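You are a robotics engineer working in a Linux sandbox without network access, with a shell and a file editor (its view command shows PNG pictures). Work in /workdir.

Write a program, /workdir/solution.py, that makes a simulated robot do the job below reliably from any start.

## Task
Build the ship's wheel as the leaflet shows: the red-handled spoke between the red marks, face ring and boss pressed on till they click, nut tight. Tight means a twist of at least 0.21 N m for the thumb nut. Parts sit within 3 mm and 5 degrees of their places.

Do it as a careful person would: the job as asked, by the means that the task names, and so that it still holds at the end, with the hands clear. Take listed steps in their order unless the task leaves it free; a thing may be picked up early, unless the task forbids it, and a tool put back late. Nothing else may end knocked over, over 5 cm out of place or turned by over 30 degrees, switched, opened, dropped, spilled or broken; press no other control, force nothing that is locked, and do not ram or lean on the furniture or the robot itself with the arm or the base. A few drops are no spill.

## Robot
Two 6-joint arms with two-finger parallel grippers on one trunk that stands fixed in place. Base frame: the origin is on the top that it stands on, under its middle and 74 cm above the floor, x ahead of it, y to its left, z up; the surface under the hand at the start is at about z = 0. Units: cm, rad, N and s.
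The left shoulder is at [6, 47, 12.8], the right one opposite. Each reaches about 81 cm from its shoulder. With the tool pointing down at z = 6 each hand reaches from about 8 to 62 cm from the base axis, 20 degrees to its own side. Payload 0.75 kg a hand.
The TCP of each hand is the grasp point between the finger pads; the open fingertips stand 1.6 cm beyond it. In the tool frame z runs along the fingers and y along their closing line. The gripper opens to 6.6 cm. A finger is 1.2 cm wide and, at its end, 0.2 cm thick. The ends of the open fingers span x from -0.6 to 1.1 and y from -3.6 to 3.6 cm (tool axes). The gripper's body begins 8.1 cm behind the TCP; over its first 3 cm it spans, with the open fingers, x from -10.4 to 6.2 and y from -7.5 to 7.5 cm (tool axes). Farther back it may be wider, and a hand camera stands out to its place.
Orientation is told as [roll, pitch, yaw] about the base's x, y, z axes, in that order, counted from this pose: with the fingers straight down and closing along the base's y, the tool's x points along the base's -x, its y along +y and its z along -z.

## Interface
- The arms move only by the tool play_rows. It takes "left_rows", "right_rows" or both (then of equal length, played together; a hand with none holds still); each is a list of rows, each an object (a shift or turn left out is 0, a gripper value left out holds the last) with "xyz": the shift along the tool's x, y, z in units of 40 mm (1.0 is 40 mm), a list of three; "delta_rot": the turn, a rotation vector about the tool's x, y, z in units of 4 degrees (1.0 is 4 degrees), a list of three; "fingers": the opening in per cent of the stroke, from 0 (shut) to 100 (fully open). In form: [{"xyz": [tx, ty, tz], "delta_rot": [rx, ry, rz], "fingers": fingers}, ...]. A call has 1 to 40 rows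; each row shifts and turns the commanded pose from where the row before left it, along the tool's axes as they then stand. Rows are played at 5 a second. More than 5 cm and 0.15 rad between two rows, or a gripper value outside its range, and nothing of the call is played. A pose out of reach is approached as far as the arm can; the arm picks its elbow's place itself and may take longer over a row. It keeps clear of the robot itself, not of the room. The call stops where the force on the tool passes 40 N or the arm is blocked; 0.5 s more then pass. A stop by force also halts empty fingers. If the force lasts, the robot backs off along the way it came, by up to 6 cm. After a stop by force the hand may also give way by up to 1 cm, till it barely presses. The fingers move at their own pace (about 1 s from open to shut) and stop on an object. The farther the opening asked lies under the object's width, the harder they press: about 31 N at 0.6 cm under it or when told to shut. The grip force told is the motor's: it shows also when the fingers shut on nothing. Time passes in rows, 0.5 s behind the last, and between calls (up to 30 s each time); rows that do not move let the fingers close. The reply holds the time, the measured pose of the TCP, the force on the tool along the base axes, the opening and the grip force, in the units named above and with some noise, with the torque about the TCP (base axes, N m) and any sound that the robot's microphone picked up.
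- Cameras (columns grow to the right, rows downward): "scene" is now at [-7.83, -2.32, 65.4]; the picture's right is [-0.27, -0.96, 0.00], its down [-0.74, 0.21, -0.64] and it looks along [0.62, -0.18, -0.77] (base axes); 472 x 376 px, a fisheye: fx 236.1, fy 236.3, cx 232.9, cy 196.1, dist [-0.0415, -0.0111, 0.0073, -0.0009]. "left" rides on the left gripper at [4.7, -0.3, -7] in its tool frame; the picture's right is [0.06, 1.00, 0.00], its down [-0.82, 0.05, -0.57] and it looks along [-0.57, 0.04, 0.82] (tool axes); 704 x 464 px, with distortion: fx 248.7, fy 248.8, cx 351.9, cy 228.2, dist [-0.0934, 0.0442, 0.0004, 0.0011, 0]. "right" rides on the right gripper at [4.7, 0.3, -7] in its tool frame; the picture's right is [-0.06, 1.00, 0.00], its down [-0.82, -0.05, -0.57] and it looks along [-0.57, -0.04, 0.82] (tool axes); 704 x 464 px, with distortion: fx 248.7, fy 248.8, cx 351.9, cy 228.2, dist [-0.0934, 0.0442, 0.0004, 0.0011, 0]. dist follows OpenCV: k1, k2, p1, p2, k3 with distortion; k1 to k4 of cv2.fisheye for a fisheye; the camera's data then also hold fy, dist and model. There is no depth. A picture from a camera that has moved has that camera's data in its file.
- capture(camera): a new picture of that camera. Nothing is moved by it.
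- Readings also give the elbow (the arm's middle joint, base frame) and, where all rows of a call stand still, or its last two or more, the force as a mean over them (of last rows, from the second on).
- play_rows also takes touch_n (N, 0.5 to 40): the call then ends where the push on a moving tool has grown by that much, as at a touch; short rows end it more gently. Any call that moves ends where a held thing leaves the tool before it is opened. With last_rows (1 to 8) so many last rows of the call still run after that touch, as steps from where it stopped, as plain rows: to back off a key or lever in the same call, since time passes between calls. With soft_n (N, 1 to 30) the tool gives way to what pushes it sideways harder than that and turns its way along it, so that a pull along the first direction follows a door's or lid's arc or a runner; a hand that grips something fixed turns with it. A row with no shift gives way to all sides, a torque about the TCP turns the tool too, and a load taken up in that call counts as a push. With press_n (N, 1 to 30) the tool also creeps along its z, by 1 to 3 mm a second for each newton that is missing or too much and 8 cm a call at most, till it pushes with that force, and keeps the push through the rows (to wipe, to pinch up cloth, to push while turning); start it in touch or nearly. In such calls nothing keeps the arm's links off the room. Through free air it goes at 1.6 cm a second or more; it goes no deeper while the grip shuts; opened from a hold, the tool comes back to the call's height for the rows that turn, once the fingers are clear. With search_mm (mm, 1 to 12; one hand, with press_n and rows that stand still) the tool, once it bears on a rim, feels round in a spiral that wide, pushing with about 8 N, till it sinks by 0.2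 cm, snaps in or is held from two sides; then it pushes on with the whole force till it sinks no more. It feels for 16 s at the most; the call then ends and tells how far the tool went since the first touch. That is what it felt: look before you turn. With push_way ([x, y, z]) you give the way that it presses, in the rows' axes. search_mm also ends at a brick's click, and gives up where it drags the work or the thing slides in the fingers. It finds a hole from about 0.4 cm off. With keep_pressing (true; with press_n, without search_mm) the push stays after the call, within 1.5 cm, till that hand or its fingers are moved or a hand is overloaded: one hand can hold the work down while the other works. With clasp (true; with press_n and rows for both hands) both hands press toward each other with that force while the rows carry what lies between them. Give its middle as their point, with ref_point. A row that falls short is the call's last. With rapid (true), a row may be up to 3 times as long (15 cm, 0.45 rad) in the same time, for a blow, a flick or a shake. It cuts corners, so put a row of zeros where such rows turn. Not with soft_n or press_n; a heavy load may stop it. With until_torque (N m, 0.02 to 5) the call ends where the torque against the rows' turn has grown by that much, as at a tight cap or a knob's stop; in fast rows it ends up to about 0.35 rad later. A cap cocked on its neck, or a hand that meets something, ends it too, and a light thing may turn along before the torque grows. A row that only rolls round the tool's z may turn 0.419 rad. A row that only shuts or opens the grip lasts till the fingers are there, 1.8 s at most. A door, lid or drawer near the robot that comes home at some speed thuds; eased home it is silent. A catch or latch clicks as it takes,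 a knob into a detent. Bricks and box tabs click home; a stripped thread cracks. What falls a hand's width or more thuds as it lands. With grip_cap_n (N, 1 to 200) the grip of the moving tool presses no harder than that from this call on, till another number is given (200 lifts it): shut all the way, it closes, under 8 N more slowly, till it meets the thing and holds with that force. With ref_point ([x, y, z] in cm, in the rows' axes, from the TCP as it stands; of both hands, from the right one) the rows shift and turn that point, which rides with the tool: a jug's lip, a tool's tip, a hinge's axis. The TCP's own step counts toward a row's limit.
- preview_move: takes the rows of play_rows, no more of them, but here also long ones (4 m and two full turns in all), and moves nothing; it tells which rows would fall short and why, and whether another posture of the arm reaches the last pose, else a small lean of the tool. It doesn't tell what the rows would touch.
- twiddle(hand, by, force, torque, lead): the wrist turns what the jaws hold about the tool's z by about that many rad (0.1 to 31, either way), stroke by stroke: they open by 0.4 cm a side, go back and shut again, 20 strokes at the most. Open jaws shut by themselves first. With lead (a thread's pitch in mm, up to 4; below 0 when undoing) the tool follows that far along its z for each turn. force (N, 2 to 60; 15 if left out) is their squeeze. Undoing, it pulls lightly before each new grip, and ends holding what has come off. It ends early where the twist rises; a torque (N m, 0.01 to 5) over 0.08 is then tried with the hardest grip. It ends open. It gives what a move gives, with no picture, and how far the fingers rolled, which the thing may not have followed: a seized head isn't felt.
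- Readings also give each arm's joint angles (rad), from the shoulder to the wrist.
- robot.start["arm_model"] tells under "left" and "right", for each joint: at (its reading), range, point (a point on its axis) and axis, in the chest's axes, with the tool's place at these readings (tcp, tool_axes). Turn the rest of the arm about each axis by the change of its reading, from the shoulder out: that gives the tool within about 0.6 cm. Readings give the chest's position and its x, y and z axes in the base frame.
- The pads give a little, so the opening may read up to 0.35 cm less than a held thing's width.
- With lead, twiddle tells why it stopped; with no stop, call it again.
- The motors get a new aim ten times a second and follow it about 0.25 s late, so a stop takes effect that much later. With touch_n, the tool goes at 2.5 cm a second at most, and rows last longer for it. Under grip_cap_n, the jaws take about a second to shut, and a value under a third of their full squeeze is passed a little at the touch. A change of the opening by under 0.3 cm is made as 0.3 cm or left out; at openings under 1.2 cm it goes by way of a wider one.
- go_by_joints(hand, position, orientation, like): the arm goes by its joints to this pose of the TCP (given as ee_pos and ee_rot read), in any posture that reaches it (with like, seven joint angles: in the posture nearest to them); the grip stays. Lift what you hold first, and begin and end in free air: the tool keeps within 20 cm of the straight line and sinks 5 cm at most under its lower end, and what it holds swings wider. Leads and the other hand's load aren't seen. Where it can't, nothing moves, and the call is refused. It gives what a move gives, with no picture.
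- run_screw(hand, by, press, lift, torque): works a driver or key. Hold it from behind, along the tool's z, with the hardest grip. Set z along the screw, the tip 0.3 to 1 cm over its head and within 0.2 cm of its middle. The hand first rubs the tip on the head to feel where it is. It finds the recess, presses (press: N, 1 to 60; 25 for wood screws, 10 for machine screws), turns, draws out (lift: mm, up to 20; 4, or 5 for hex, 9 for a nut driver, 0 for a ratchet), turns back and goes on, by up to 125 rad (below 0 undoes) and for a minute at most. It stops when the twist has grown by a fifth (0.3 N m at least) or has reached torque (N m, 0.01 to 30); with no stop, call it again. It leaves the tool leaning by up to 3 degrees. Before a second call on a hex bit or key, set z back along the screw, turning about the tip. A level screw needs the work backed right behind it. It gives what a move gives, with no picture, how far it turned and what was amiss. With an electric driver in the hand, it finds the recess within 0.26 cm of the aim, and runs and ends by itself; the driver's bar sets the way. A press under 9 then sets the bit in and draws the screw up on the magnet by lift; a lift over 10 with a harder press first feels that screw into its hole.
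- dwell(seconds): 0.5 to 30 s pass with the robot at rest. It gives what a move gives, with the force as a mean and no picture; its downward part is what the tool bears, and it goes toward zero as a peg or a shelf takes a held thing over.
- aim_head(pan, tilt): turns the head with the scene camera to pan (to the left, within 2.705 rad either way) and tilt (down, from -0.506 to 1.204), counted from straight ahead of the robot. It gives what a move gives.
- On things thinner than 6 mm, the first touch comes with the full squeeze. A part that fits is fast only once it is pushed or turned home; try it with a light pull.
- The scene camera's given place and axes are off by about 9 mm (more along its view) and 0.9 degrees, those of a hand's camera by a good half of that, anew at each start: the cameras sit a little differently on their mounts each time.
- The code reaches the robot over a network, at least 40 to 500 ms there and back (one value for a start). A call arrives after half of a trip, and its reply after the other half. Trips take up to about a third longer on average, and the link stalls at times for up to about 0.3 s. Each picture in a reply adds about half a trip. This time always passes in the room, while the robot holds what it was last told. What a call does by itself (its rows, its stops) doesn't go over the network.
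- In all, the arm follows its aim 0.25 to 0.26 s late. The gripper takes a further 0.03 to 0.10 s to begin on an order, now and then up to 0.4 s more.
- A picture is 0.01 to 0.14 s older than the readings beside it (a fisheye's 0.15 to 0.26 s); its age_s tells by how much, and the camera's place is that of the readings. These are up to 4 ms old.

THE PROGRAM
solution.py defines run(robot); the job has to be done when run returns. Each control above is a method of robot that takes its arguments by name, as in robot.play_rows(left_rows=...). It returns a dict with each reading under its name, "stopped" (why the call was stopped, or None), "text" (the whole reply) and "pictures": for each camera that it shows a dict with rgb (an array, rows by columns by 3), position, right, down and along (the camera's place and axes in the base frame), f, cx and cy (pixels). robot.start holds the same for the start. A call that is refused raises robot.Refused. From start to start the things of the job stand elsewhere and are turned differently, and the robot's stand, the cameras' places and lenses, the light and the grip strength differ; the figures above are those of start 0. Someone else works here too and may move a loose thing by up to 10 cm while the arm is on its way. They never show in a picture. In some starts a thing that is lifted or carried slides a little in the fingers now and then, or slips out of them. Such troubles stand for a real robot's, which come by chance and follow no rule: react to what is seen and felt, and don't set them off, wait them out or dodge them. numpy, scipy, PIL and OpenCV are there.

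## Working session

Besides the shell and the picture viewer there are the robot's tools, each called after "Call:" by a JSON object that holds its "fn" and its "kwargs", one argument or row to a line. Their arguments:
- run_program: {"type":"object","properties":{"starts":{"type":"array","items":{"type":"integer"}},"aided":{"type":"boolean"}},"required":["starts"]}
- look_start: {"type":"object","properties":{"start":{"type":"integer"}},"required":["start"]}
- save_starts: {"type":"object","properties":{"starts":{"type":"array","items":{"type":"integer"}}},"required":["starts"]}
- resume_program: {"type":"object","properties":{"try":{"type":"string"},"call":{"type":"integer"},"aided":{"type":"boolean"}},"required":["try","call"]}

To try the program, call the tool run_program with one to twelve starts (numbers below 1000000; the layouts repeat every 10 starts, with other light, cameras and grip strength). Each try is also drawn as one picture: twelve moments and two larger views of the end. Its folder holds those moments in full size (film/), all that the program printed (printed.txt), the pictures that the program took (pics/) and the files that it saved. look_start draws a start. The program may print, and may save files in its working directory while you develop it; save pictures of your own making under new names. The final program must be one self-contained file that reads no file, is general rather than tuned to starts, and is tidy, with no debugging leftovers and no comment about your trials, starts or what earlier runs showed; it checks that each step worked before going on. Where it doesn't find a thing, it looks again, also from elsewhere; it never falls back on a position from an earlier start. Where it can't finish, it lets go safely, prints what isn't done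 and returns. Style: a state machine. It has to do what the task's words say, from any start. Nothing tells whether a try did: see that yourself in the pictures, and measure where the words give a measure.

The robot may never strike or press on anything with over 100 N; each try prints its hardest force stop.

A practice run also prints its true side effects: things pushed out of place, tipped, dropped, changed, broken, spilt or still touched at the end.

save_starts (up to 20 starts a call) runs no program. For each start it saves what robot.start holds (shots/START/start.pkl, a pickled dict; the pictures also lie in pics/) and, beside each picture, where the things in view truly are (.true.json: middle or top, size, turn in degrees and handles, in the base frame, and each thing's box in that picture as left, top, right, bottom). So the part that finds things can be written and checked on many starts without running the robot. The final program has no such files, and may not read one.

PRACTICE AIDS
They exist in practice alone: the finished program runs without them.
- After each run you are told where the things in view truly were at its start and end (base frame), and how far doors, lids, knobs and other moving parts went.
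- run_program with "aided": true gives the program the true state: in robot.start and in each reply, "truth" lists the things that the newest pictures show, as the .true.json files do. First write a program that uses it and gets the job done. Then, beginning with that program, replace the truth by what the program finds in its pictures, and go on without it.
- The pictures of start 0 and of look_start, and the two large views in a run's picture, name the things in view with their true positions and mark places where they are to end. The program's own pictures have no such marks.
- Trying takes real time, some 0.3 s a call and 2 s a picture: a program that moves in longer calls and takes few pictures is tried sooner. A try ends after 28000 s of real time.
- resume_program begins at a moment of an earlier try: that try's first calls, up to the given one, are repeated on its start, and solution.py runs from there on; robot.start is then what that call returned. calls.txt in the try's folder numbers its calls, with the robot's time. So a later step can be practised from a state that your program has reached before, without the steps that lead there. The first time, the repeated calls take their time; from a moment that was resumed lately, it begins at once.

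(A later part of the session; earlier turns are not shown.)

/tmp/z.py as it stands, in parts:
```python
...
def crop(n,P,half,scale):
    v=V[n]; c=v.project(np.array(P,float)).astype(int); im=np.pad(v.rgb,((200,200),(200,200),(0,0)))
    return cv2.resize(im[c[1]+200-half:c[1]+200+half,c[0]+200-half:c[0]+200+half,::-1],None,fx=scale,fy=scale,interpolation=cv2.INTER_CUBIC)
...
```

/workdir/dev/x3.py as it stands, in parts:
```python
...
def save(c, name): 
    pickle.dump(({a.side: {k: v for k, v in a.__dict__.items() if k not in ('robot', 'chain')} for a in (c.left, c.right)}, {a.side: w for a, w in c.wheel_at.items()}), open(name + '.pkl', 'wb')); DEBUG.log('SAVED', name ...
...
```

Call:
{"fn": "run_program", "kwargs": {
  "starts": [200,311,422,533,644,755,866,977,1088,1199,2303,3405]
}}

```text
start 200: the program ran to its end; ended at 1472 s after 1009 calls; force stops 0; side effects: none; picture: runs/052_start200/film.png
truly, at the start (base frame, cm): wheel back middle [21.1, -0.9, 3.1], turned 152.0 degrees; red handled spoke middle [30.1, 30.9, 2.3], turned -87.0 degrees; spoke middle [30.3, 27.1, 2.3], turned -87.0 degrees; spoke middle [30.5, 23.3, 2.3], turned -87.0 degrees; spoke middle [29.2, 49.8, 2.3], turned -87.0 degrees; spoke middle [29.4, 46.1, 2.3], turned -87.0 degrees; spoke middle [29.5, 42.3, 2.3], turned -87.0 degrees; spoke middle [29.7, 38.5, 2.3], turned -87.0 degrees; spoke middle [29.9, 34.7, 2.3], turned -87.0 degrees; hub plate middle [28.6, -31.7, 1.4], turned -88.0 degrees; face ring middle [27.1, -30.9, 2.2], turned 16.0 degrees; thumb nut middle [33.8, -47.0, 1.4], turned -88.0 degrees; red boss middle [24.9, -49.0, 1.8], turned 179.0 degrees; leaflet middle [55.0, -2.3, 13.3], turned -91.0 degrees; wheel parts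 board middle [28.8, -35.7, 0.8], turned -88.0 degrees; wheel parts board middle [29.3, 36.6, 1.3], turned -87.0 degrees
truly, at the end (base frame, cm): wheel back middle [21.1, -1.0, 3.1], turned 152.0 degrees; red handled spoke middle [17.3, -7.9, 2.6], turned 152.0 degrees; spoke middle [14.2, 2.7, 2.6], turned 62.0 degrees; spoke middle [13.4, -3.3, 2.6], turned 106.0 degrees; spoke middle [28.0, -4.7, 2.6], turned -118.0 degrees; spoke middle [23.4, -8.6, 2.6], turned -163.0 degrees; spoke middle [28.6, 1.2, 2.6], turned -74.0 degrees; spoke middle [24.9, 5.8, 2.6], turned -29.0 degrees; spoke middle [18.9, 6.5, 2.6], turned 17.0 degrees; hub plate middle [21.2, -1.1, 3.9], turned -53.0 degrees; face ring middle [21.1, -1.0, 4.0], turned -28.0 degrees; thumb nut middle [21.1, -1.0, 4.8], turned -45.0 degrees; red boss middle [21.1, -1.0, 6.3], turned -148.0 degrees; wheel parts board middle [28.8, -35.7, 0.8], turned -88.0 degrees; wheel parts board middle [29.3, 36.3, 1.3], turned -87.0 degrees; leaflet middle [55.0, -2.3, 13.3], turned -91.0 degrees
truly, parts that move: left small pail handle turns from 0 (shut) to 266 (open) degrees: -0 at the start, -0 to -0 on the way, -0 at the end
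Setback with the face ring: it can't be made out in the fingers.
Setback with the face ring: it can't be made out in the fingers.
Setback with the thumb nut: a move was stopped: stopped (right hand): the held thing left the tool; the commanded pose is now the measured one.
The wheel is built.

start 311: the program ran to its end; ended at 1158 s after 893 calls; force stops 0; side effects: none; picture: runs/052_start311/film.png
truly, at the start (base frame, cm): wheel back middle [24.8, 1.0, 3.1], turned 76.0 degrees; red handled spoke middle [37.0, 30.9, 2.3], turned -91.0 degrees; spoke middle [37.0, 27.1, 2.3], turned -91.0 degrees; spoke middle [36.9, 23.3, 2.3], turned -91.0 degrees; spoke middle [37.4, 49.9, 2.3], turned -91.0 degrees; spoke middle [37.3, 46.1, 2.3], turned -91.0 degrees; spoke middle [37.3, 42.3, 2.3], turned -91.0 degrees; spoke middle [37.2, 38.5, 2.3], turned -91.0 degrees; spoke middle [37.1, 34.7, 2.3], turned -91.0 degrees; hub plate middle [31.7, -29.7, 1.4], turned -92.0 degrees; face ring middle [31.7, -29.7, 2.2], turned -92.0 degrees; thumb nut middle [35.6, -46.4, 1.4], turned 76.0 degrees; red boss middle [28.2, -45.6, 1.8], turned -32.0 degrees; wheel parts board middle [31.6, -33.7, 0.8], turned -92.0 degrees; leaflet middle [58.9, -8.4, 13.3], turned -86.0 degrees; wheel parts board middle [36.6, 36.7, 1.3], turned -91.0 degrees
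truly, at the end (base frame, cm): wheel back middle [24.8, 1.0, 3.1], turned 76.0 degrees; red handled spoke middle [17.1, 2.9, 2.6], turned 76.0 degrees; spoke middle [26.6, 8.7, 2.6], turned -13.0 degrees; spoke middle [20.6, 7.7, 2.6], turned 32.0 degrees; spoke middle [31.4, 5.1, 2.6], turned -59.0 degrees; spoke middle [18.1, -3.1, 2.6], turned 121.0 degrees; spoke middle [22.9, -6.7, 2.6], turned 166.0 degrees; spoke middle [28.9, -5.8, 2.6], turned -149.0 degrees; spoke middle [32.5, -0.9, 2.6], turned -104.0 degrees; hub plate middle [24.8, 1.0, 3.9], turned -135.0 degrees; face ring middle [24.8, 1.0, 4.0], turned -104.0 degrees; thumb nut middle [24.8, 1.0, 4.8], turned 78.0 degrees; red boss middle [24.8, 1.0, 6.3], turned -15.0 degrees; wheel parts board middle [31.6, -33.7, 0.8], turned -92.0 degrees; wheel parts board middle [36.6, 36.7, 1.3], turned -91.0 degrees; leaflet middle [58.9, -8.4, 13.3], turned -86.0 degrees
The wheel is built.

start 422: the program ran to its end; ended at 1198 s after 887 calls; force stops 0; side effects: none; picture: runs/052_start422/film.png
truly, at the start (base frame, cm): wheel back middle [29.7, 1.7, 3.1], turned -31.0 degrees; red handled spoke middle [35.9, 30.9, 2.3], turned -93.0 degrees; spoke middle [35.7, 27.1, 2.3], turned -93.0 degrees; spoke middle [35.5, 23.3, 2.3], turned -93.0 degrees; spoke middle [36.9, 49.9, 2.3], turned -93.0 degrees; spoke middle [36.7, 46.1, 2.3], turned -93.0 degrees; spoke middle [36.5, 42.3, 2.3], turned -93.0 degrees; spoke middle [36.3, 38.5, 2.3], turned -93.0 degrees; spoke middle [36.1, 34.7, 2.3], turned -93.0 degrees; hub plate middle [29.5, -29.3, 1.4], turned -76.0 degrees; face ring middle [29.5, -29.3, 2.2], turned -76.0 degrees; thumb nut middle [37.7, -43.3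, 1.4], turned -76.0 degrees; red boss middle [29.0, -45.5, 1.8], turned -76.0 degrees; wheel parts board middle [30.5, -33.2, 0.8], turned -76.0 degrees; wheel parts board middle [35.6, 36.7, 1.3], turned -93.0 degrees; leaflet middle [60.4, 3.5, 13.3], turned -91.0 degrees
truly, at the end (base frame, cm): wheel back middle [29.6, 1.7, 3.1], turned -31.0 degrees; red handled spoke middle [33.7, 8.5, 2.6], turned -31.0 degrees; spoke middle [31.5, -6.0, 2.6], turned -166.0 degrees; spoke middle [37.1, 3.7, 2.6], turned -75.0 degrees; spoke middle [36.3, -2.3, 2.6], turned -121.0 degrees; spoke middle [27.7, 9.3, 2.6], turned 14.0 degrees; spoke middle [22.9, 5.8, 2.6], turned 59.0 degrees; spoke middle [21.9, -0.2, 2.6], turned 104.0 degrees; spoke middle [25.6, -4.9, 2.6], turned 149.0 degrees; hub plate middle [29.7, 1.7, 3.9], turned -77.0 degrees; face ring middle [29.6, 1.7, 4.0], turned -121.0 degrees; thumb nut middle [29.6, 1.7, 4.8], turned -106.0 degrees; red boss middle [29.6, 1.7, 6.3], turned -48.0 degrees; wheel parts board middle [30.5, -33.2, 0.8], turned -76.0 degrees; wheel parts board middle [35.7, 36.5, 1.3], turned -93.0 degrees
truly, parts that move: left small pail handle turns from 0 (shut) to 266 (open) degrees: -0 at the start, -0 to -0 on the way, -0 at the end
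The wheel is built.

start 533: the program ran to its end; ended at 1029 s after 882 calls; force stops 0; side effects: none; picture: runs/052_start533/film.png
truly, at the start (base frame, cm): wheel back middle [24.2, 0.3, 3.1], turned 138.0 degrees; red handled spoke middle [34.7, 27.6, 2.3], turned -81.0 degrees; spoke middle [35.2, 23.8, 2.3], turned -81.0 degrees; spoke middle [35.8, 20.0, 2.3], turned -81.0 degrees; spoke middle [31.8, 46.4, 2.3], turned -81.0 degrees; spoke middle [32.4, 42.6, 2.3], turned -81.0 degrees; spoke middle [33.0, 38.8, 2.3], turned -81.0 degrees; spoke middle [33.5, 35.1, 2.3], turned -81.0 degrees; spoke middle [34.1, 31.3, 2.3], turned -81.0 degrees; hub plate middle [20.1, -49.1, 1.4], turned 93.0 degrees; face ring middle [30.7, -27.6, 2.2], turned 91.0 degrees; thumb nut middle [35.2, -46.1, 1.4], turned -92.0 degrees; red boss middle [26.2, -45.8, 1.8], turned -92.0 degrees; wheel parts board middle [31.1, -34.5, 0.8], turned -92.0 degrees; leaflet middle [61.2, 8.3, 13.3], turned -91.0 degrees; wheel parts board middle [33.3, 33.2, 1.3], turned -81.0 degrees
truly, at the end (base frame, cm): wheel back middle [24.2, 0.0, 3.1], turned 138.0 degrees; red handled spoke middle [19.0, -5.9, 2.6], turned 138.0 degrees; spoke middle [23.7, 7.9, 2.6], turned 3.0 degrees; spoke middle [16.3, -0.4, 2.6], turned 93.0 degrees; spoke middle [32.0, 0.5, 2.6], turned -87.0 degrees; spoke middle [24.6, -7.7, 2.6], turned -177.0 degrees; spoke middle [30.0, -5.1, 2.6], turned -132.0 degrees; spoke middle [29.4, 5.9, 2.6], turned -42.0 degrees; spoke middle [18.4, 5.2, 2.6], turned 48.0 degrees; hub plate middle [24.2, 0.0, 3.9], turned 115.0 degrees; face ring middle [24.2, 0.0, 4.0], turned 48.0 degrees; thumb nut middle [24.2, 0.0, 4.9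], turned -80.0 degrees; red boss middle [24.2, 0.0, 6.3], turned -74.0 degrees; wheel parts board middle [31.1, -34.5, 0.8], turned -92.0 degrees; wheel parts board middle [33.3, 33.2, 1.3], turned -81.0 degrees; leaflet middle [61.2, 8.3, 13.3], turned -91.0 degrees
The wheel is built.

start 644: the program ran to its end; ended at 1249 s after 973 calls; force stops 0; side effects: none; picture: runs/052_start644/film.png
truly, at the start (base frame, cm): wheel back middle [25.2, 8.2, 3.1], turned 86.0 degrees; red handled spoke middle [30.3, 31.1, 2.3], turned -90.0 degrees; spoke middle [30.3, 27.3, 2.3], turned -90.0 degrees; spoke middle [30.3, 23.5, 2.3], turned -90.0 degrees; spoke middle [30.4, 50.1, 2.3], turned -90.0 degrees; spoke middle [30.4, 46.3, 2.3], turned -90.0 degrees; spoke middle [30.4, 42.5, 2.3], turned -90.0 degrees; spoke middle [30.3, 38.7, 2.3], turned -90.0 degrees; spoke middle [30.3, 34.9, 2.3], turned -90.0 degrees; hub plate middle [32.1, -21.4, 1.4], turned -82.0 degrees; face ring middle [32.1, -21.4, 2.2], turned -82.0 degrees; thumb nut middle [39.6, -38.9, 1.4], turned 140.0 degrees; red boss middle [32.0, -38.7, 1.8], turned 98.0 degrees; wheel parts board middle [32.7, -25.3, 0.8], turned -82.0 degrees; wheel parts board middle [29.8, 36.9, 1.3], turned -90.0 degrees; leaflet middle [60.3, 5.8, 13.3], turned -93.0 degrees
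truly, at the end (base frame, cm): wheel back middle [25.1, 8.3, 3.1], turned 86.0 degrees; red handled spoke middle [17.2, 9.0, 2.6], turned 86.0 degrees; spoke middle [25.7, 16.1, 2.6], turned -4.0 degrees; spoke middle [20.0, 14.3, 2.6], turned 40.0 degrees; spoke middle [30.1, 2.3, 2.6], turned -139.0 degrees; spoke middle [19.2, 3.1, 2.6], turned 131.0 degrees; spoke middle [24.5, 0.4, 2.6], turned 176.0 degrees; spoke middle [32.9, 7.7, 2.6], turned -94.0 degrees; spoke middle [31.1, 13.4, 2.6], turned -49.0 degrees; hub plate middle [25.2, 8.4, 3.9], turned -87.0 degrees; face ring middle [25.1, 8.3, 4.0], turned -5.0 degrees; thumb nut middle [25.1, 8.3, 4.8], turned 103.0 degrees; red boss middle [25.1, 8.3, 6.3], turned 127.0 degrees; wheel parts board middle [29.8, 36.8, 1.3], turned -90.0 degrees; wheel parts board middle [32.7, -25.3, 0.8], turned -82.0 degrees; leaflet middle [60.3, 5.8, 13.3], turned -93.0 degrees
Setback with the face ring: a move was stopped: stopped (right hand): the held thing left the tool; the commanded pose is now the measured one.
The wheel is built.

start 755: the program ran to its end; ended at 1531 s after 947 calls; force stops 0; side effects: none; picture: runs/052_start755/film.png
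truly, at the start (base frame, cm): wheel back middle [29.9, -0.3, 3.1], turned 161.0 degrees; red handled spoke middle [35.7, 29.0, 2.3], turned -98.0 degrees; spoke middle [35.2, 25.3, 2.3], turned -98.0 degrees; spoke middle [34.7, 21.5, 2.3], turned -98.0 degrees; spoke middle [38.2, 47.9, 2.3], turned -98.0 degrees; spoke middle [37.7, 44.1, 2.3], turned -98.0 degrees; spoke middle [37.2, 40.3, 2.3], turned -98.0 degrees; spoke middle [36.7, 36.6, 2.3], turned -98.0 degrees; spoke middle [36.2, 32.8, 2.3], turned -98.0 degrees; hub plate middle [41.1, -17.8, 1.2], turned 7.0 degrees; face ring middle [28.1, -32.5, 2.2], turned -178.0 degrees; thumb nut middle [34.6, -45.0, 1.4], turned -86.0 degrees; red boss middle [25.6, -45.6, 1.8], turned -86.0 degrees; wheel parts board middle [29.4, -33.8, 0.8], turned -86.0 degrees; wheel parts board middle [35.9, 34.9, 1.3], turned -98.0 degrees; leaflet middle [61.0, 1.5, 13.3], turned -90.0 degrees
truly, at the end (base frame, cm): wheel back middle [29.8, -0.4, 3.1], turned 161.0 degrees; red handled spoke middle [27.3, -7.8, 2.6], turned 162.0 degrees; spoke middle [26.4, 6.6, 2.6], turned 26.0 degrees; spoke middle [22.8, -3.9, 2.6], turned 116.0 degrees; spoke middle [37.3, -2.9, 2.6], turned -109.0 degrees; spoke middle [33.3, -7.4, 2.6], turned -154.0 degrees; spoke middle [36.8, 3.0, 2.6], turned -64.0 degrees; spoke middle [32.4, 7.0, 2.6], turned -19.0 degrees; spoke middle [22.4, 2.1, 2.6], turned 71.0 degrees; hub plate middle [29.8, -0.5, 3.9], turned -74.0 degrees; face ring middle [29.8, -0.4, 4.0], turned 161.0 degrees; thumb nut middle [29.8, -0.4, 4.8], turned -104.0 degrees; red boss middle [29.8, -0.4, 6.3], turned -74.0 degrees; wheel parts board middle [29.4, -33.8, 0.8], turned -86.0 degrees; wheel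 parts board middle [35.9, 34.9, 1.3], turned -98.0 degrees
truly, parts that move: left small pail handle turns from 0 (shut) to 266 (open) degrees: -0 at the start, -0 to -0 on the way, -0 at the end
The wheel is built.

start 866: the program ran to its end; ended at 1236 s after 911 calls; force stops 0; side effects: none; picture: runs/052_start866/film.png
truly, at the start (base frame, cm): wheel back middle [34.9, 1.8, 3.1], turned 157.0 degrees; red handled spoke middle [32.9, 30.3, 2.3], turned -89.0 degrees; spoke middle [32.9, 26.5, 2.3], turned -89.0 degrees; spoke middle [33.0, 22.7, 2.3], turned -89.0 degrees; spoke middle [32.7, 49.3, 2.3], turned -89.0 degrees; spoke middle [32.7, 45.5, 2.3], turned -89.0 degrees; spoke middle [32.8, 41.7, 2.3], turned -89.0 degrees; spoke middle [32.8, 37.9, 2.3], turned -89.0 degrees; spoke middle [32.9, 34.1, 2.3], turned -89.0 degrees; hub plate middle [31.0, -31.2, 1.4], turned -94.0 degrees; face ring middle [29.9, -28.4, 2.2], turned 170.0 degrees; thumb nut middle [34.5, -46.9, 1.4], turned -94.0 degrees; red boss middle [25.5, -46.3, 1.8], turned -94.0 degrees; wheel parts board middle [30.8, -35.1, 0.8], turned -94.0 degrees; leaflet middle [59.5, -1.5, 13.3], turned -90.0 degrees; wheel parts board middle [32.3, 36.1, 1.3], turned -89.0 degrees
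truly, at the end (base frame, cm): wheel back middle [34.8, 1.8, 3.1], turned 157.0 degrees; red handled spoke middle [31.6, -5.4, 2.6], turned 157.0 degrees; spoke middle [27.5, 4.8, 2.6], turned 67.0 degrees; spoke middle [31.9, 9.2, 2.6], turned 22.0 degrees; spoke middle [37.7, -5.5, 2.6], turned -158.0 degrees; spoke middle [42.0, -1.2, 2.6], turned -113.0 degrees; spoke middle [42.1, 4.7, 2.6], turned -69.0 degrees; spoke middle [38.0, 9.1, 2.6], turned -23.0 degrees; spoke middle [27.6, -1.1, 2.6], turned 112.0 degrees; hub plate middle [34.9, 1.8, 3.9], turned -117.0 degrees; face ring middle [34.8, 1.8, 4.0], turned 157.0 degrees; thumb nut middle [34.8, 1.8, 4.8], turned -93.0 degrees; red boss middle [34.8, 1.8, 6.3], turned -89.0 degrees; wheel parts board middle [30.8, -35.1, 0.8], turned -94.0 degrees; wheel parts board middle [32.3, 35.9, 1.3], turned -89.0 degrees; leaflet middle [59.5, -1.5, 13.3], turned -90.0 degrees
truly, parts that move: left small pail handle turns from 0 (shut) to 266 (open) degrees: -0 at the start, -0 to -0 on the way, -0 at the end
The wheel is built.

start 977: the program ran to its end; ended at 1182 s after 885 calls; force stops 0; side effects: none; picture: runs/052_start977/film.png
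truly, at the start (base frame, cm): wheel back middle [26.4, 1.5, 3.1], turned -19.0 degrees; red handled spoke middle [27.7, 32.4, 2.3], turned -98.0 degrees; spoke middle [27.2, 28.6, 2.3], turned -98.0 degrees; spoke middle [26.6, 24.9, 2.3], turned -98.0 degrees; spoke middle [30.4, 51.2, 2.3], turned -98.0 degrees; spoke middle [29.9, 47.4, 2.3], turned -98.0 degrees; spoke middle [29.3, 43.7, 2.3], turned -98.0 degrees; spoke middle [28.8, 39.9, 2.3], turned -98.0 degrees; spoke middle [28.3, 36.1, 2.3], turned -98.0 degrees; hub plate middle [23.7, -44.7, 1.4], turned 66.0 degrees; face ring middle [34.3, -27.2, 2.2], turned -87.0 degrees; thumb nut middle [39.7, -42.4, 1.4], turned -87.0 degrees; red boss middle [32.1, -41.2, 1.8], turned -132.0 degrees; wheel parts board middle [34.6, -31.2, 0.8], turned -87.0 degrees; leaflet middle [60.1, 1.2, 13.3], turned -91.0 degrees; wheel parts board middle [28.0, 38.2, 1.3], turned -98.0 degrees
truly, at the end (base frame, cm): wheel back middle [26.4, 1.5, 3.1], turned -19.0 degrees; red handled spoke middle [28.9, 9.0, 2.6], turned -19.0 degrees; spoke middle [33.8, -0.9, 2.6], turned -109.0 degrees; spoke middle [33.5, 5.1, 2.6], turned -63.0 degrees; spoke middle [22.9, 8.6, 2.6], turned 26.0 degrees; spoke middle [18.9, 4.0, 2.6], turned 71.0 degrees; spoke middle [19.3, -2.0, 2.6], turned 117.0 degrees; spoke middle [23.9, -6.0, 2.6], turned 162.0 degrees; spoke middle [30.0, -5.5, 2.6], turned -153.0 degrees; hub plate middle [26.4, 1.5, 3.9], turned 77.0 degrees; face ring middle [26.4, 1.5, 4.0], turned -19.0 degrees; red boss middle [26.4, 1.5, 6.3], turned -121.0 degrees; wheel parts board middle [28.0, 38.2, 1.3], turned -98.0 degrees; wheel parts board middle [34.6, -31.2, 0.8], turned -87.0 degrees
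truly, parts that move: left small pail handle turns from 0 (shut) to 266 (open) degrees: -0 at the start, -0 to -0 on the way, -0 at the end
The wheel is built.

start 1088: the program ran to its end; ended at 1140 s after 917 calls; force stops 0; side effects: none; picture: runs/052_start1088/film.png
truly, at the start (base frame, cm): wheel back middle [32.4, 2.8, 3.1], turned -35.0 degrees; red handled spoke middle [30.0, 30.1, 2.3], turned -100.0 degrees; spoke middle [29.4, 26.3, 2.3], turned -100.0 degrees; spoke middle [28.7, 22.6, 2.3], turned -100.0 degrees; spoke middle [33.4, 48.8, 2.3], turned -100.0 degrees; spoke middle [32.7, 45.0, 2.3], turned -100.0 degrees; spoke middle [32.0, 41.3, 2.3], turned -100.0 degrees; spoke middle [31.4, 37.5, 2.3], turned -100.0 degrees; spoke middle [30.7, 33.8, 2.3], turned -100.0 degrees; hub plate middle [30.9, -33.2, 1.4], turned -88.0 degrees; face ring middle [30.1, -28.7, 2.2], turned 74.0 degrees; thumb nut middle [35.9, -48.6, 1.4], turned -88.0 degrees; red boss middle [26.3, -47.2, 1.8], turned -174.0 degrees; leaflet middle [59.4, 2.6, 13.3], turned -94.0 degrees; wheel parts board middle [31.0, -37.2, 0.8], turned -88.0 degrees; wheel parts board middle [30.5, 35.9, 1.3], turned -100.0 degrees
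truly, at the end (base frame, cm): wheel back middle [32.3, 2.9, 3.1], turned -36.0 degrees; red handled spoke middle [36.9, 9.4, 2.6], turned -36.0 degrees; spoke middle [33.6, -4.7, 2.6], turned -171.0 degrees; spoke middle [40.0, 4.3, 2.6], turned -80.0 degrees; spoke middle [24.5, 1.7, 2.6], turned 99.0 degrees; spoke middle [31.1, 10.7, 2.6], turned 9.0 degrees; spoke middle [25.9, 7.5, 2.6], turned 55.0 degrees; spoke middle [27.7, -3.5, 2.6], turned 144.0 degrees; spoke middle [38.7, -1.6, 2.6], turned -126.0 degrees; hub plate middle [32.2, 3.0, 3.9], turned -77.0 degrees; face ring middle [32.3, 2.9, 4.0], turned 54.0 degrees; thumb nut middle [32.3, 2.9, 5.0], turned -141.0 degrees; red boss middle [32.3, 2.9, 6.3], turned -148.0 degrees; wheel parts board middle [31.0, -37.2, 0.8], turned -88.0 degrees; wheel parts board middle [30.5, 35.8, 1.3], turned -100.0 degrees; leaflet middle [59.4, 2.6, 13.3], turned -94.0 degrees
truly, parts that move: left small pail handle turns from 0 (shut) to 266 (open) degrees: -0 at the start, -0 to -0 on the way, -0 at the end
Setback with the thumb nut: it is not in the fingers.
The wheel is built.

start 1199: the program ran to its end; ended at 1516 s after 927 calls; force stops 0; side effects: none; picture: runs/052_start1199/film.png
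truly, at the start (base frame, cm): wheel back middle [25.5, 0.2, 3.1], turned 33.0 degrees; red handled spoke middle [29.8, 32.6, 2.3], turned -102.0 degrees; spoke middle [29.0, 28.8, 2.3], turned -102.0 degrees; spoke middle [28.2, 25.1, 2.3], turned -102.0 degrees; spoke middle [33.7, 51.1, 2.3], turned -102.0 degrees; spoke middle [32.9, 47.4, 2.3], turned -102.0 degrees; spoke middle [32.2, 43.7, 2.3], turned -102.0 degrees; spoke middle [31.4, 40.0, 2.3], turned -102.0 degrees; spoke middle [30.6, 36.3, 2.3], turned -102.0 degrees; hub plate middle [29.2, -32.1, 1.4], turned -89.0 degrees; face ring middle [28.7, -33.0, 2.2], turned -3.0 degrees; thumb nut middle [34.0, -47.6, 1.4], turned -89.0 degrees; red boss middle [25.0, -47.7, 1.8], turned -89.0 degrees; wheel parts board middle [29.3, -36.1, 0.8], turned -89.0 degrees; leaflet middle [59.9, 7.2, 13.3], turned -87.0 degrees; wheel parts board middle [30.4, 38.3, 1.3], turned -102.0 degrees
truly, at the end (base frame, cm): wheel back middle [25.5, 0.0, 3.1], turned 33.0 degrees; red handled spoke middle [21.2, 6.6, 2.6], turned 33.0 degrees; spoke middle [32.0, 4.3, 2.6], turned -57.0 degrees; spoke middle [27.1, 7.7, 2.6], turned -12.0 degrees; spoke middle [23.9, -7.7, 2.6], turned 168.0 degrees; spoke middle [17.8, 1.6, 2.6], turned 78.0 degrees; spoke middle [18.9, -4.3, 2.6], turned 123.0 degrees; spoke middle [29.8, -6.5, 2.6], turned -146.0 degrees; spoke middle [33.2, -1.5, 2.6], turned -102.0 degrees; hub plate middle [25.6, 0.0, 3.9], turned -85.0 degrees; face ring middle [25.5, 0.0, 4.0], turned -57.0 degrees; red boss middle [25.5, 0.0, 6.3], turned -25.0 degrees; wheel parts board middle [29.3, -36.1, 0.8], turned -89.0 degrees; wheel parts board middle [30.4, 38.3, 1.3], turned -102.0 degrees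; leaflet middle [59.9, 7.2, 13.3], turned -87.0 degrees
truly, parts that move: left small pail handle turns from 0 (shut) to 266 (open) degrees: -0 at the start, -0 to -0 on the way, -0 at the end
Setback with the boss: it has caught on something.
The wheel is built.

start 2303: the program ran to its end; ended at 1119 s after 903 calls; force stops 0; side effects: none; picture: runs/052_start2303/film.png
truly, at the start (base frame, cm): wheel back middle [24.2, 0.2, 3.1], turned 138.0 degrees; red handled spoke middle [34.7, 27.6, 2.3], turned -81.0 degrees; spoke middle [35.2, 23.8, 2.3], turned -81.0 degrees; spoke middle [35.8, 20.0, 2.3], turned -81.0 degrees; spoke middle [31.8, 46.3, 2.3], turned -81.0 degrees; spoke middle [32.4, 42.6, 2.3], turned -81.0 degrees; spoke middle [33.0, 38.8, 2.3], turned -81.0 degrees; spoke middle [33.5, 35.1, 2.3], turned -81.0 degrees; spoke middle [34.1, 31.3, 2.3], turned -81.0 degrees; hub plate middle [20.1, -49.1, 1.4], turned 93.0 degrees; face ring middle [30.7, -27.6, 2.2], turned 91.0 degrees; thumb nut middle [35.2, -46.1, 1.4], turned -92.0 degrees; red boss middle [26.2, -45.8, 1.8], turned -92.0 degrees; leaflet middle [61.2, 8.3, 13.3], turned -91.0 degrees; wheel parts board middle [31.1, -34.5, 0.8], turned -92.0 degrees; wheel parts board middle [33.3, 33.2, 1.3], turned -81.0 degrees
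truly, at the end (base frame, cm): wheel back middle [24.2, 0.1, 3.1], turned 138.0 degrees; red handled spoke middle [19.0, -5.6, 2.6], turned 138.0 degrees; spoke middle [18.4, 5.4, 2.6], turned 48.0 degrees; spoke middle [16.3, -0.3, 2.6], turned 93.0 degrees; spoke middle [24.7, -7.6, 2.6], turned -177.0 degrees; spoke middle [32.0, 0.6, 2.6], turned -87.0 degrees; spoke middle [30.1, -5.0, 2.6], turned -131.0 degrees; spoke middle [29.4, 6.0, 2.6], turned -42.0 degrees; spoke middle [23.8, 8.0, 2.6], turned 3.0 degrees; hub plate middle [24.2, 0.1, 3.9], turned 111.0 degrees; face ring middle [24.2, 0.1, 4.0], turned 48.0 degrees; thumb nut middle [24.2, 0.1, 4.8], turned -92.0 degrees; red boss middle [24.2, 0.1, 6.3], turned -74.0 degrees; wheel parts board middle [31.1, -34.5, 0.8], turned -92.0 degrees; wheel parts board middle [33.3, 33.1, 1.3], turned -81.0 degrees; leaflet middle [61.2, 8.3, 13.3], turned -91.0 degrees
truly, parts that move: left small pail handle turns from 0 (shut) to 266 (open) degrees: -0 at the start, -0 to -0 on the way, -0 at the end
The wheel is built.

start 3405: the program ran to its end; ended at 1318 s after 945 calls; force stops 0; side effects: none; picture: runs/052_start3405/film.png
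truly, at the start (base frame, cm): wheel back middle [29.9, -0.3, 3.1], turned 161.0 degrees; red handled spoke middle [35.7, 29.0, 2.3], turned -98.0 degrees; spoke middle [35.2, 25.3, 2.3], turned -98.0 degrees; spoke middle [34.7, 21.5, 2.3], turned -98.0 degrees; spoke middle [38.2, 47.9, 2.3], turned -98.0 degrees; spoke middle [37.7, 44.1, 2.3], turned -98.0 degrees; spoke middle [37.2, 40.3, 2.3], turned -98.0 degrees; spoke middle [36.7, 36.6, 2.3], turned -98.0 degrees; spoke middle [36.2, 32.8, 2.3], turned -98.0 degrees; hub plate middle [41.1, -17.8, 1.2], turned 7.0 degrees; face ring middle [28.1, -32.5, 2.2], turned -178.0 degrees; thumb nut middle [34.6, -45.0, 1.4], turned -86.0 degrees; red boss middle [25.6, -45.6, 1.8], turned -86.0 degrees; wheel parts board middle [35.9, 34.9, 1.3], turned -98.0 degrees; leaflet middle [61.0, 1.5, 13.3], turned -90.0 degrees; wheel parts board middle [29.4, -33.8, 0.8], turned -86.0 degrees
truly, at the end (base frame, cm): wheel back middle [29.3, -1.6, 3.1], turned 163.0 degrees; red handled spoke middle [26.9, -9.1, 2.6], turned 163.0 degrees; spoke middle [22.3, -5.3, 2.6], turned 118.0 degrees; spoke middle [21.8, 0.8, 2.6], turned 73.0 degrees; spoke middle [33.0, -8.6, 2.6], turned -152.0 degrees; spoke middle [36.9, -3.9, 2.6], turned -107.0 degrees; spoke middle [36.3, 2.0, 2.6], turned -62.0 degrees; spoke middle [31.7, 6.1, 2.6], turned -17.0 degrees; spoke middle [25.6, 5.5, 2.6], turned 28.0 degrees; hub plate middle [29.4, -1.6, 3.9], turned -71.0 degrees; face ring middle [29.3, -1.6, 4.0], turned 163.0 degrees; thumb nut middle [29.3, -1.6, 4.8], turned -100.0 degrees; red boss middle [29.3, -1.6, 6.3], turned -72.0 degrees; wheel parts board middle [29.4, -33.8, 0.8], turned -86.0 degrees; wheel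 parts board middle [35.9, 34.8, 1.3], turned -98.0 degrees
Setback with the red-handled spoke: the sightings of the wheel don't agree.
The wheel is built.
```

```bash
cd /workdir && ls runs/052_start1088/pics | wc -l; ls runs/052_start1088/pics | tail -70 | tr '\n' ' '; awk '$1>=700' runs/052_start1088/calls.txt | awk '{printf "%s:%s:%s ", $1,$2,substr($4,1,4)}' | fold -w 200
```

```text
234
662_left.json 662_left.png 672_right.json 672_right.png 679_right.json 679_right.png 698_right.json 698_right.png 701_right.json 701_right.png 705_right.json 705_right.png 710_right.json 710_right.png 716_right.json 716_right.png 725_right.json 725_right.png 732_right.json 732_right.png 756_right.json 756_right.png 762_right.json 762_right.png 768_right.json 768_right.png 775_right.json 775_right.png 795_right.json 795_right.png 798_right.json 798_right.png 802_right.json 802_right.png 808_right.json 808_right.png 819_left.json 819_left.png 831_left.json 831_left.png 842_left.json 842_left.png 849_left.json 849_left.png 856_left.json 856_left.png 864_left.json 864_left.png 873_left.json 873_left.png 884_left.json 884_left.png 908_left.json 908_left.png 921_right.json 921_right.png 929_right.json 929_right.png 932_right.json 932_right.png 952_right.json 952_right.png 956_right.json 956_right.png 960_right.json 960_right.png 962_right.json 962_right.png 971_right.json 971_right.png 700:828.1:go_b 701:828.3:capt 702:830.6:go_b 703:833.8:play 704:834.7:go_b 705:835.6:go_b 706:835.7:capt 707:838.2:play 708:839.0:go_b 709:843.0:play 710:843.9:go_b 711:844.8:go_b 712:844.9:capt 713:8
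50.2:go_b 714:852.1:play 715:853.0:go_b 716:853.9:go_b 717:854.9:go_b 718:856.3:play 719:856.5:capt 720:858.3:go_b 721:859.2:go_b 722:860.2:go_b 723:861.1:go_b 724:861.9:go_b 725:862.9:go_b 726:863.8:
go_b 727:864.6:go_b 728:866.1:play 729:866.9:go_b 730:867.9:go_b 731:869.1:go_b 732:870.1:go_b 733:871.1:go_b 734:872.0:go_b 735:875.7:play 736:876.6:go_b 737:877.5:go_b 738:877.6:capt 739:879.6:go_b 
740:880.6:go_b 741:880.8:capt 742:882.9:go_b 743:883.8:go_b 744:884.6:go_b 745:884.8:capt 746:887.4:go_b 747:889.5:play 748:890.4:go_b 749:891.3:go_b 750:892.2:go_b 751:892.4:capt 752:894.8:go_b 753:8
95.7:go_b 754:899.0:play 755:899.9:go_b 756:900.8:go_b 757:902.0:play 758:902.9:go_b 759:906.3:play 760:907.2:go_b 761:908.1:go_b 762:908.2:capt 763:910.6:go_b 764:911.5:go_b 765:912.5:go_b 766:913.3:
go_b 767:914.8:play 768:916.0:play 769:919.7:play 770:920.6:go_b 771:921.9:play 772:925.7:play 773:925.9:capt 774:928.0:go_b 775:928.9:go_b 776:929.8:go_b 777:930.7:go_b 778:932.1:play 779:933.4:play 
780:937.0:play 781:937.9:go_b 782:939.2:play 783:943.0:play 784:943.2:capt 785:944.7:play 786:946.0:play 787:949.6:play 788:950.5:go_b 789:951.8:play 790:955.6:play 791:955.8:capt 792:958.4:play 793:9
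59.7:play 794:963.3:play 795:964.2:go_b 796:965.5:play 797:969.4:play 798:969.5:capt 799:972.0:play 800:973.2:play 801:976.9:play 802:977.7:go_b 803:979.0:play 804:982.8:play 805:983.0:capt 806:985.0:
go_b 807:985.9:go_b 808:987.4:play 809:988.6:play 810:992.3:play 811:993.2:go_b 812:994.4:play 813:998.3:play 814:998.4:capt 815:1000.2:go_b 816:1001.1:go_b 817:1002.0:go_b 818:1002.9:go_b 819:1004.1:
play 820:1005.4:play 821:1012.5:play 822:1013.4:go_b 823:1014.8:play 824:1018.7:play 825:1018.9:capt 826:1020.8:go_b 827:1021.7:go_b 828:1022.6:go_b 829:1023.5:go_b 830:1024.4:go_b 831:1025.4:go_b 832
:1026.8:play 833:1028.1:play 834:1034.7:play 835:1036.7:play 836:1038.4:play 837:1040.0:play 838:1041.7:play 839:1043.4:play 840:1045.0:play 841:1046.7:play 842:1048.3:play 843:1049.2:go_b 844:1050.5:
play 845:1051.4:go_b 846:1052.3:go_b 847:1053.2:go_b 848:1053.4:capt 849:1055.6:go_b 850:1056.5:go_b 851:1057.5:go_b 852:1058.4:go_b 853:1061.3:play 854:1062.2:go_b 855:1063.0:go_b 856:1064.3:play 857
:1065.2:go_b 858:1066.5:play 859:1067.3:go_b 860:1068.2:go_b 861:1068.3:capt 862:1071.2:go_b 863:1073.3:play 864:1074.2:go_b 865:1075.1:go_b 866:1076.1:go_b 867:1077.6:play 868:1077.7:capt 869:1078.9:
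go_b 870:1079.8:go_b 871:1079.9:capt 872:1081.1:go_b 873:1082.0:go_b 874:1082.9:go_b 875:1083.8:go_b 876:1084.7:go_b 877:1085.6:go_b 878:1086.5:go_b 879:1087.4:go_b 880:1089.0:play 881:1089.9:go_b 882
:1090.8:go_b 883:1091.8:go_b 884:1092.8:go_b 885:1093.8:go_b 886:1094.9:go_b 887:1095.7:go_b 888:1099.9:play 889:1100.8:go_b 890:1101.7:go_b 891:1101.8:capt 892:1104.5:go_b 893:1105.5:go_b 894:1106.4:
go_b 895:1106.5:capt 896:1109.0:go_b 897:1109.9:go_b 898:1110.8:go_b 899:1110.9:capt 900:1114.5:play 901:1114.6:capt 902:1119.8:play 903:1122.7:play 904:1124.3:play 905:1125.2:go_b 906:1126.9:play 907
:1127.8:go_b 908:1128.7:go_b 909:1129.7:go_b 910:1129.8:capt 911:1132.5:go_b 912:1133.4:go_b 913:1134.4:go_b 914:1135.2:go_b 915:1138.6:play 916:1139.5:go_b 917:1140.3:go_b 
```

View /workdir/runs/052_start1088/film.png

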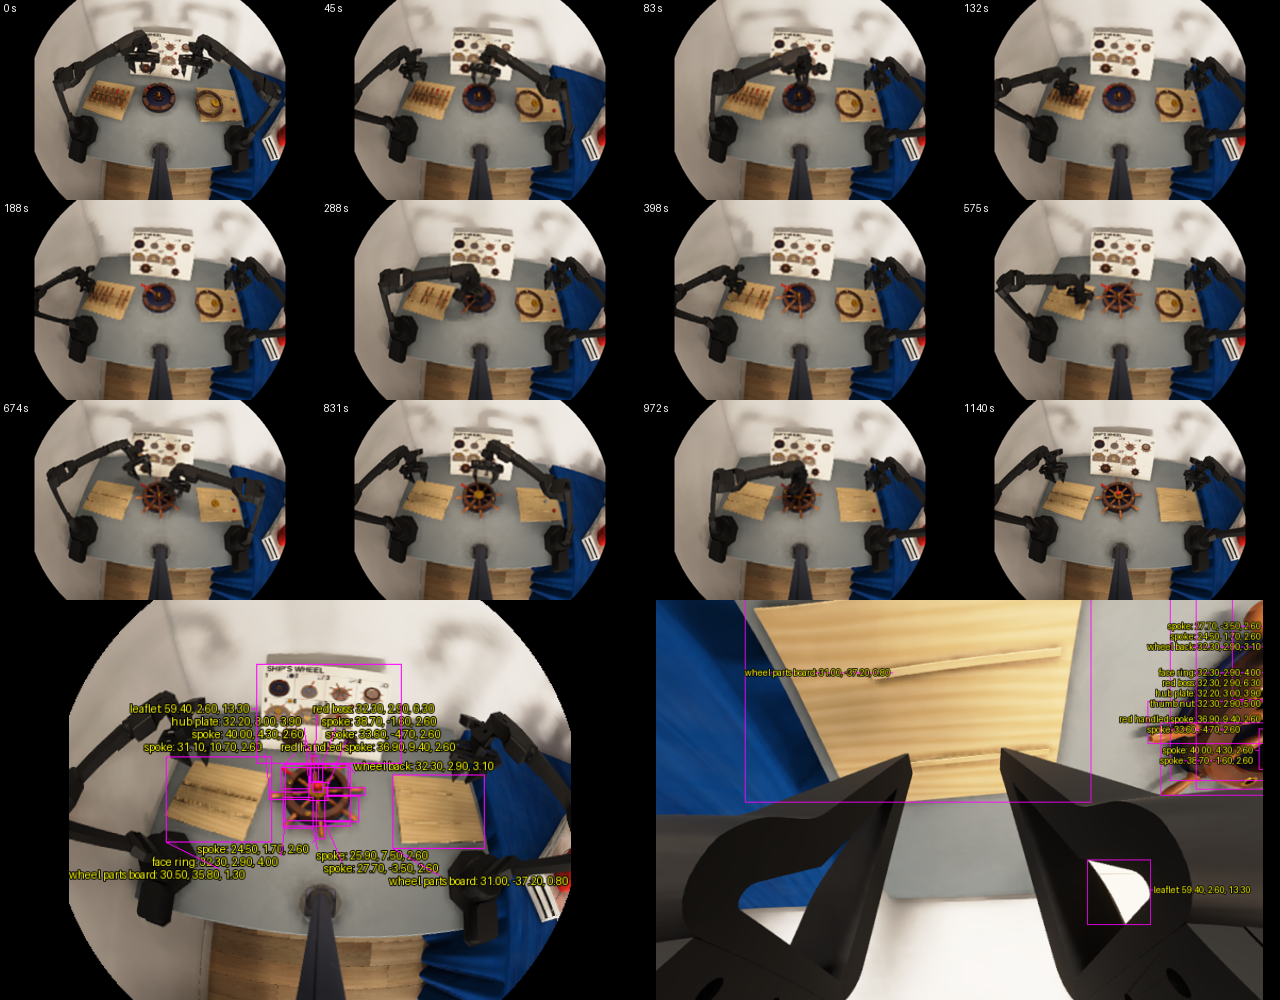

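```bash
cd /workdir && cat > solution.py <<'E'
import numpy as np
def run(robot):
    def show(tag, r, look=True):
        t = ''
        if look:
            c = robot.capture(camera='left')
            t = [(x['name'][:5], x['centre'], x['yaw'], x['tilt']) for x in c.get('truth') or [] if x['name'] in ('thumb nut', 'hub plate', 'wheel back')]
        print(tag, r['left_ee_pos'], r['left_ee_rot'], 'q', r['left_joint angles'][6], 'F', r['left_ft_force'], 'M', r['left_moment'], r['left_opening'], r['left_grip_force'], r['stopped'], r.get('heard'), t, flush=True)
    def roll(a, step=.03, **k):
        n = int(abs(a) / step) + 1
        return robot.play_rows(left_rows=[{'delta_rot': [0, 0, np.degrees(a) / n / 4]}] * n + [{}] * 3, **k)
    show('start', robot.start)
    show('dwell', robot.dwell(seconds=1))
    for i in range(4): show('back', roll(-.04), i == 3)
    for i in range(8): show('on', roll(.04), i % 2)
    for i in range(3): show('back', roll(-.06), False)
    show('open', robot.play_rows(left_rows=[{'fingers': 73}] * 2))
    for rep in range(2):
        show('up', robot.play_rows(left_rows=[{'xyz': [0, 0, -.08 * (rep == 0)]}] + [{}] * 3))
        show('wind', roll(-4.4, .35))
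        show('shut', robot.play_rows(left_rows=[{'fingers': 0}] * 2))
        for i in range(11):
            r = roll(.4, .1, until_torque=.15); show('turn', r)
            if r['stopped']: break
        if r['stopped']:
            for i in range(8): show('creep', roll(.04), i % 2)
            break
        show('open', robot.play_rows(left_rows=[{'fingers': 73}] * 2))
E
python3 - <<'E'
from PIL import Image
ims=[Image.open('/workdir/runs/052_start1088/pics/%s.png'%n).crop((202,130,502,400)).resize((600,540),Image.LANCZOS) for n in ('864_left','873_left','884_left','908_left')]
m=Image.new('RGB',(1200,1080))
for i,im in enumerate(ims): m.paste(im,(600*(i%2),540*(i//2)))
m.save('/workdir/tmp/m.png')
E
```

```text
(no output)
```

View /workdir/tmp/m.png

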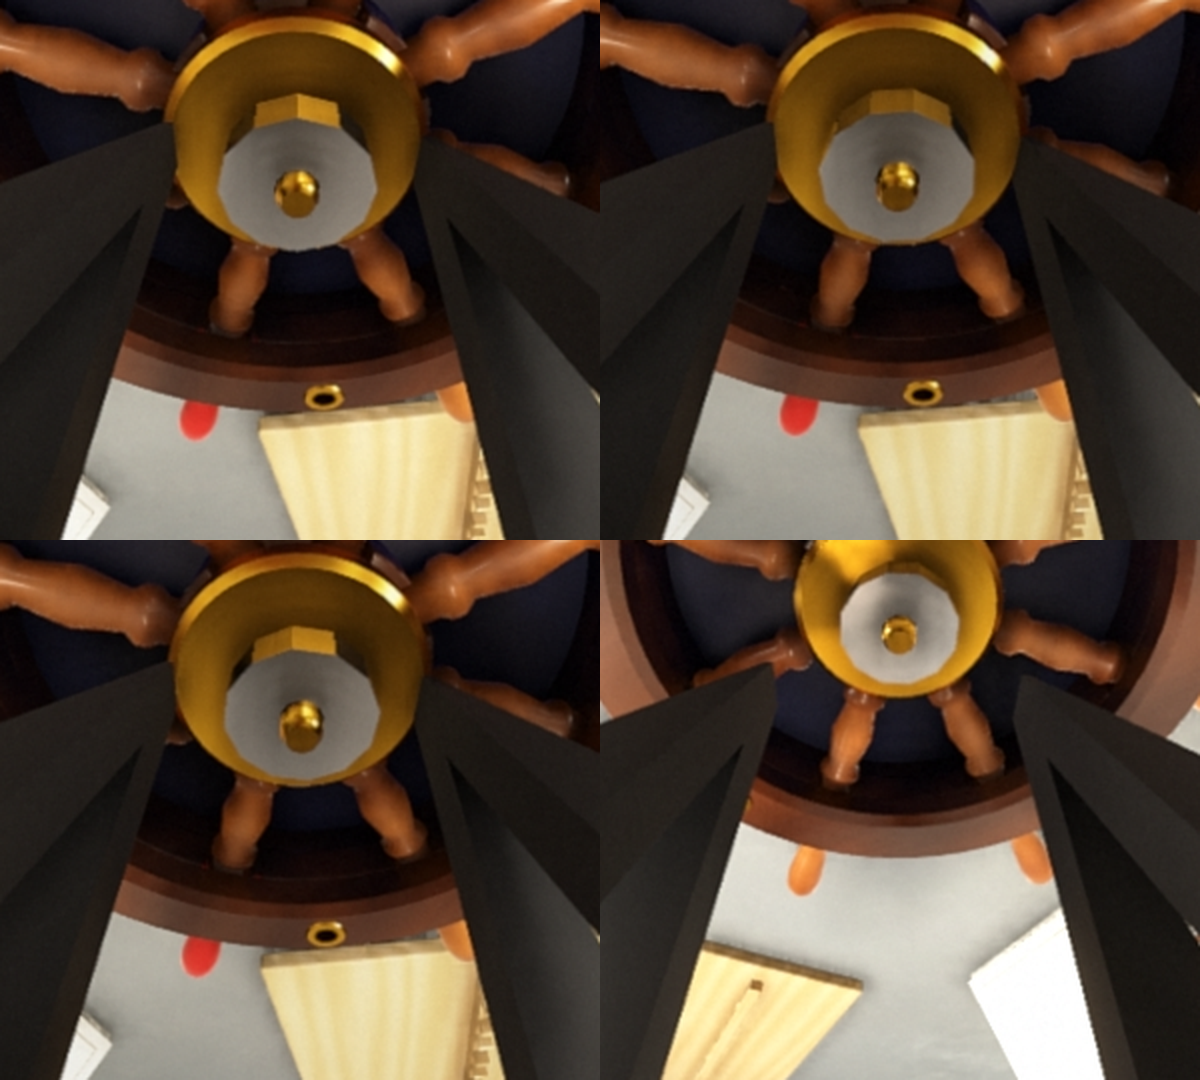

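Call:
{"fn": "resume_program", "kwargs": {
  "try": "052_start1088",
  "call": 842,
  "aided": true
}}

```text
start 1088: the program ran to its end; ended at 1101 s after 45 calls; force stops 0; side effects: wheel plate is still touched; wheel nut is still touched; picture: runs/053_start1088/film.png
truly, at the start (base frame, cm): wheel back middle [32.4, 2.8, 3.1], turned -35.0 degrees; red handled spoke middle [30.0, 30.1, 2.3], turned -100.0 degrees; spoke middle [29.4, 26.3, 2.3], turned -100.0 degrees; spoke middle [28.7, 22.6, 2.3], turned -100.0 degrees; spoke middle [33.4, 48.8, 2.3], turned -100.0 degrees; spoke middle [32.7, 45.0, 2.3], turned -100.0 degrees; spoke middle [32.0, 41.3, 2.3], turned -100.0 degrees; spoke middle [31.4, 37.5, 2.3], turned -100.0 degrees; spoke middle [30.7, 33.8, 2.3], turned -100.0 degrees; hub plate middle [30.9, -33.2, 1.4], turned -88.0 degrees; face ring middle [30.1, -28.7, 2.2], turned 74.0 degrees; thumb nut middle [35.9, -48.6, 1.4], turned -88.0 degrees; red boss middle [26.3, -47.2, 1.8], turned -174.0 degrees; leaflet middle [59.4, 2.6, 13.3], turned -94.0 degrees; wheel parts board middle [31.0, -37.2, 0.8], turned -88.0 degrees; wheel parts board middle [30.5, 35.9, 1.3], turned -100.0 degrees
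truly, at the end (base frame, cm): wheel back middle [32.3, 2.9, 3.1], turned -36.0 degrees; red handled spoke middle [36.9, 9.4, 2.6], turned -36.0 degrees; spoke middle [33.6, -4.7, 2.6], turned -171.0 degrees; spoke middle [40.1, 4.3, 2.6], turned -80.0 degrees; spoke middle [24.5, 1.7, 2.6], turned 99.0 degrees; spoke middle [31.1, 10.7, 2.6], turned 9.0 degrees; spoke middle [25.9, 7.5, 2.6], turned 55.0 degrees; spoke middle [27.7, -3.5, 2.6], turned 144.0 degrees; spoke middle [38.7, -1.6, 2.6], turned -126.0 degrees; hub plate middle [32.2, 2.9, 3.9], turned 74.0 degrees; face ring middle [32.3, 2.9, 4.0], turned 54.0 degrees; thumb nut middle [32.3, 2.9, 4.9], turned -164.0 degrees; red boss middle [26.3, -47.1, 1.8], turned -174.0 degrees; wheel parts board middle [31.0, -37.2, 0.8], turned -88.0 degrees; leaflet middle [59.4, 2.6, 13.3], turned -94.0 degrees; wheel parts board middle [30.5, 35.8, 1.3], turned -100.0 degrees
, 0), ('thumb', [32.3, 2.9, 5.0], -142.0, 0)]
up [31.35, 2.33, 6.57] [-0.079, -0.025, -1.171] q -0.171 F [-6.8, 1.7, 12.8] M [0.04, -0.42, 0.01] 4.74 0.0 None None [('wheel', [32.3, 2.9, 3.1], -36.0, 0), ('hub p', [32.3, 3.0, 3.9], -82.0, 0), ('thumb', [32.3, 2.9, 5.0], -142.0, 0)]
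wind [32.18, 3.17, 6.57] [0.075, 0.007, 2.056] q 3.037 F [0.7, 0.0, 19.6] M [0.01, 0.34, -0.22] 4.8 0.1 None None [('wheel', [32.3, 2.9, 3.1], -36.0, 0), ('hub p', [32.3, 2.8, 3.9], 76.0, 0), ('thumb', [32.3, 2.9, 5.0], -142.0, 0)]
shut [31.98, 3.01, 6.59] [0.077, 0.009, 2.051] q 3.037 F [-4.2, 5.4, 15.4] M [-0.02, -0.17, -0.18] 2.85 33.3 None None [('wheel', [32.3, 2.9, 3.1], -36.0, 0), ('hub p', [32.2, 2.9, 3.9], 74.0, 0), ('thumb', [32.3, 2.9, 5.0], -141.0, 0)]
turn [32.01, 3.05, 6.62] [0.075, 0.018, 1.93] q 2.915 F [-2.4, 3.5, -3.1] M [-0.26, 0.0, -0.1] 2.82 32.8 stopped in row 4 (left hand): the torque grew by the amount asked; the commanded pose is now the measured one None [('wheel', [32.3, 2.9, 3.1], -36.0, 0), ('hub p', [32.2, 2.9, 3.9], 74.0, 0), ('thumb', [32.3, 2.9, 4.9], -147.0, 0)]
creep [32.01, 3.05, 6.62] [0.075, 0.019, 1.904] q 2.889 F [1.4, -2.4, 2.3] M [0.07, 0.18, 0.05] 2.82 32.8 None None 
creep [32.01, 3.05, 6.61] [0.073, 0.025, 1.864] q 2.848 F [2.9, -6.1, 5.5] M [0.2, 0.12, 0.05] 2.82 33.1 None None [('wheel', [32.3, 2.9, 3.1], -36.0, 0), ('hub p', [32.2, 2.9, 3.9], 74.0, 0), ('thumb', [32.3, 2.9, 4.9], -151.0, 0)]
creep [32.02, 3.06, 6.62] [0.072, 0.026, 1.826] q 2.81 F [-2.2, 3.1, -5.2] M [-0.2, -0.12, 0.06] 2.82 32.9 None None 
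creep [32.02, 3.06, 6.61] [0.071, 0.03, 1.784] q 2.768 F [-1.4, 3.2, -1.5] M [-0.04, -0.27, 0.09] 2.82 32.9 None None [('wheel', [32.3, 2.9, 3.1], -36.0, 0), ('hub p', [32.2, 2.9, 3.9], 74.0, 0), ('thumb', [32.3, 2.9, 4.9], -155.0, 0)]
creep [32.03, 3.05, 6.61] [0.07, 0.033, 1.744] q 2.726 F [1.4, -1.2, 1.7] M [0.24, -0.24, 0.01] 2.82 33.0 None None 
creep [32.03, 3.05, 6.61] [0.068, 0.035, 1.707] q 2.691 F [-3.2, 5.1, -4.8] M [-0.19, -0.2, 0.08] 2.82 33.4 None None [('wheel', [32.3, 2.9, 3.1], -36.0, 0), ('hub p', [32.2, 2.9, 3.9], 74.0, 0), ('thumb', [32.3, 2.9, 4.9], -159.0, 0)]
creep [32.04, 3.05, 6.61] [0.066, 0.037, 1.668] q 2.651 F [1.5, -1.9, 1.6] M [0.24, 0.04, 0.07] 2.82 33.4 None None 
creep [32.04, 3.05, 6.61] [0.065, 0.04, 1.623] q 2.608 F [-4.9, 6.7, -4.2] M [-0.08, -0.25, 0.08] 2.82 32.8 None None [('wheel', [32.3, 2.9, 3.1], -36.0, 0), ('hub p', [32.2, 2.9, 3.9], 74.0, 0), ('thumb', [32.3, 2.9, 4.9], -164.0, 0)]
```

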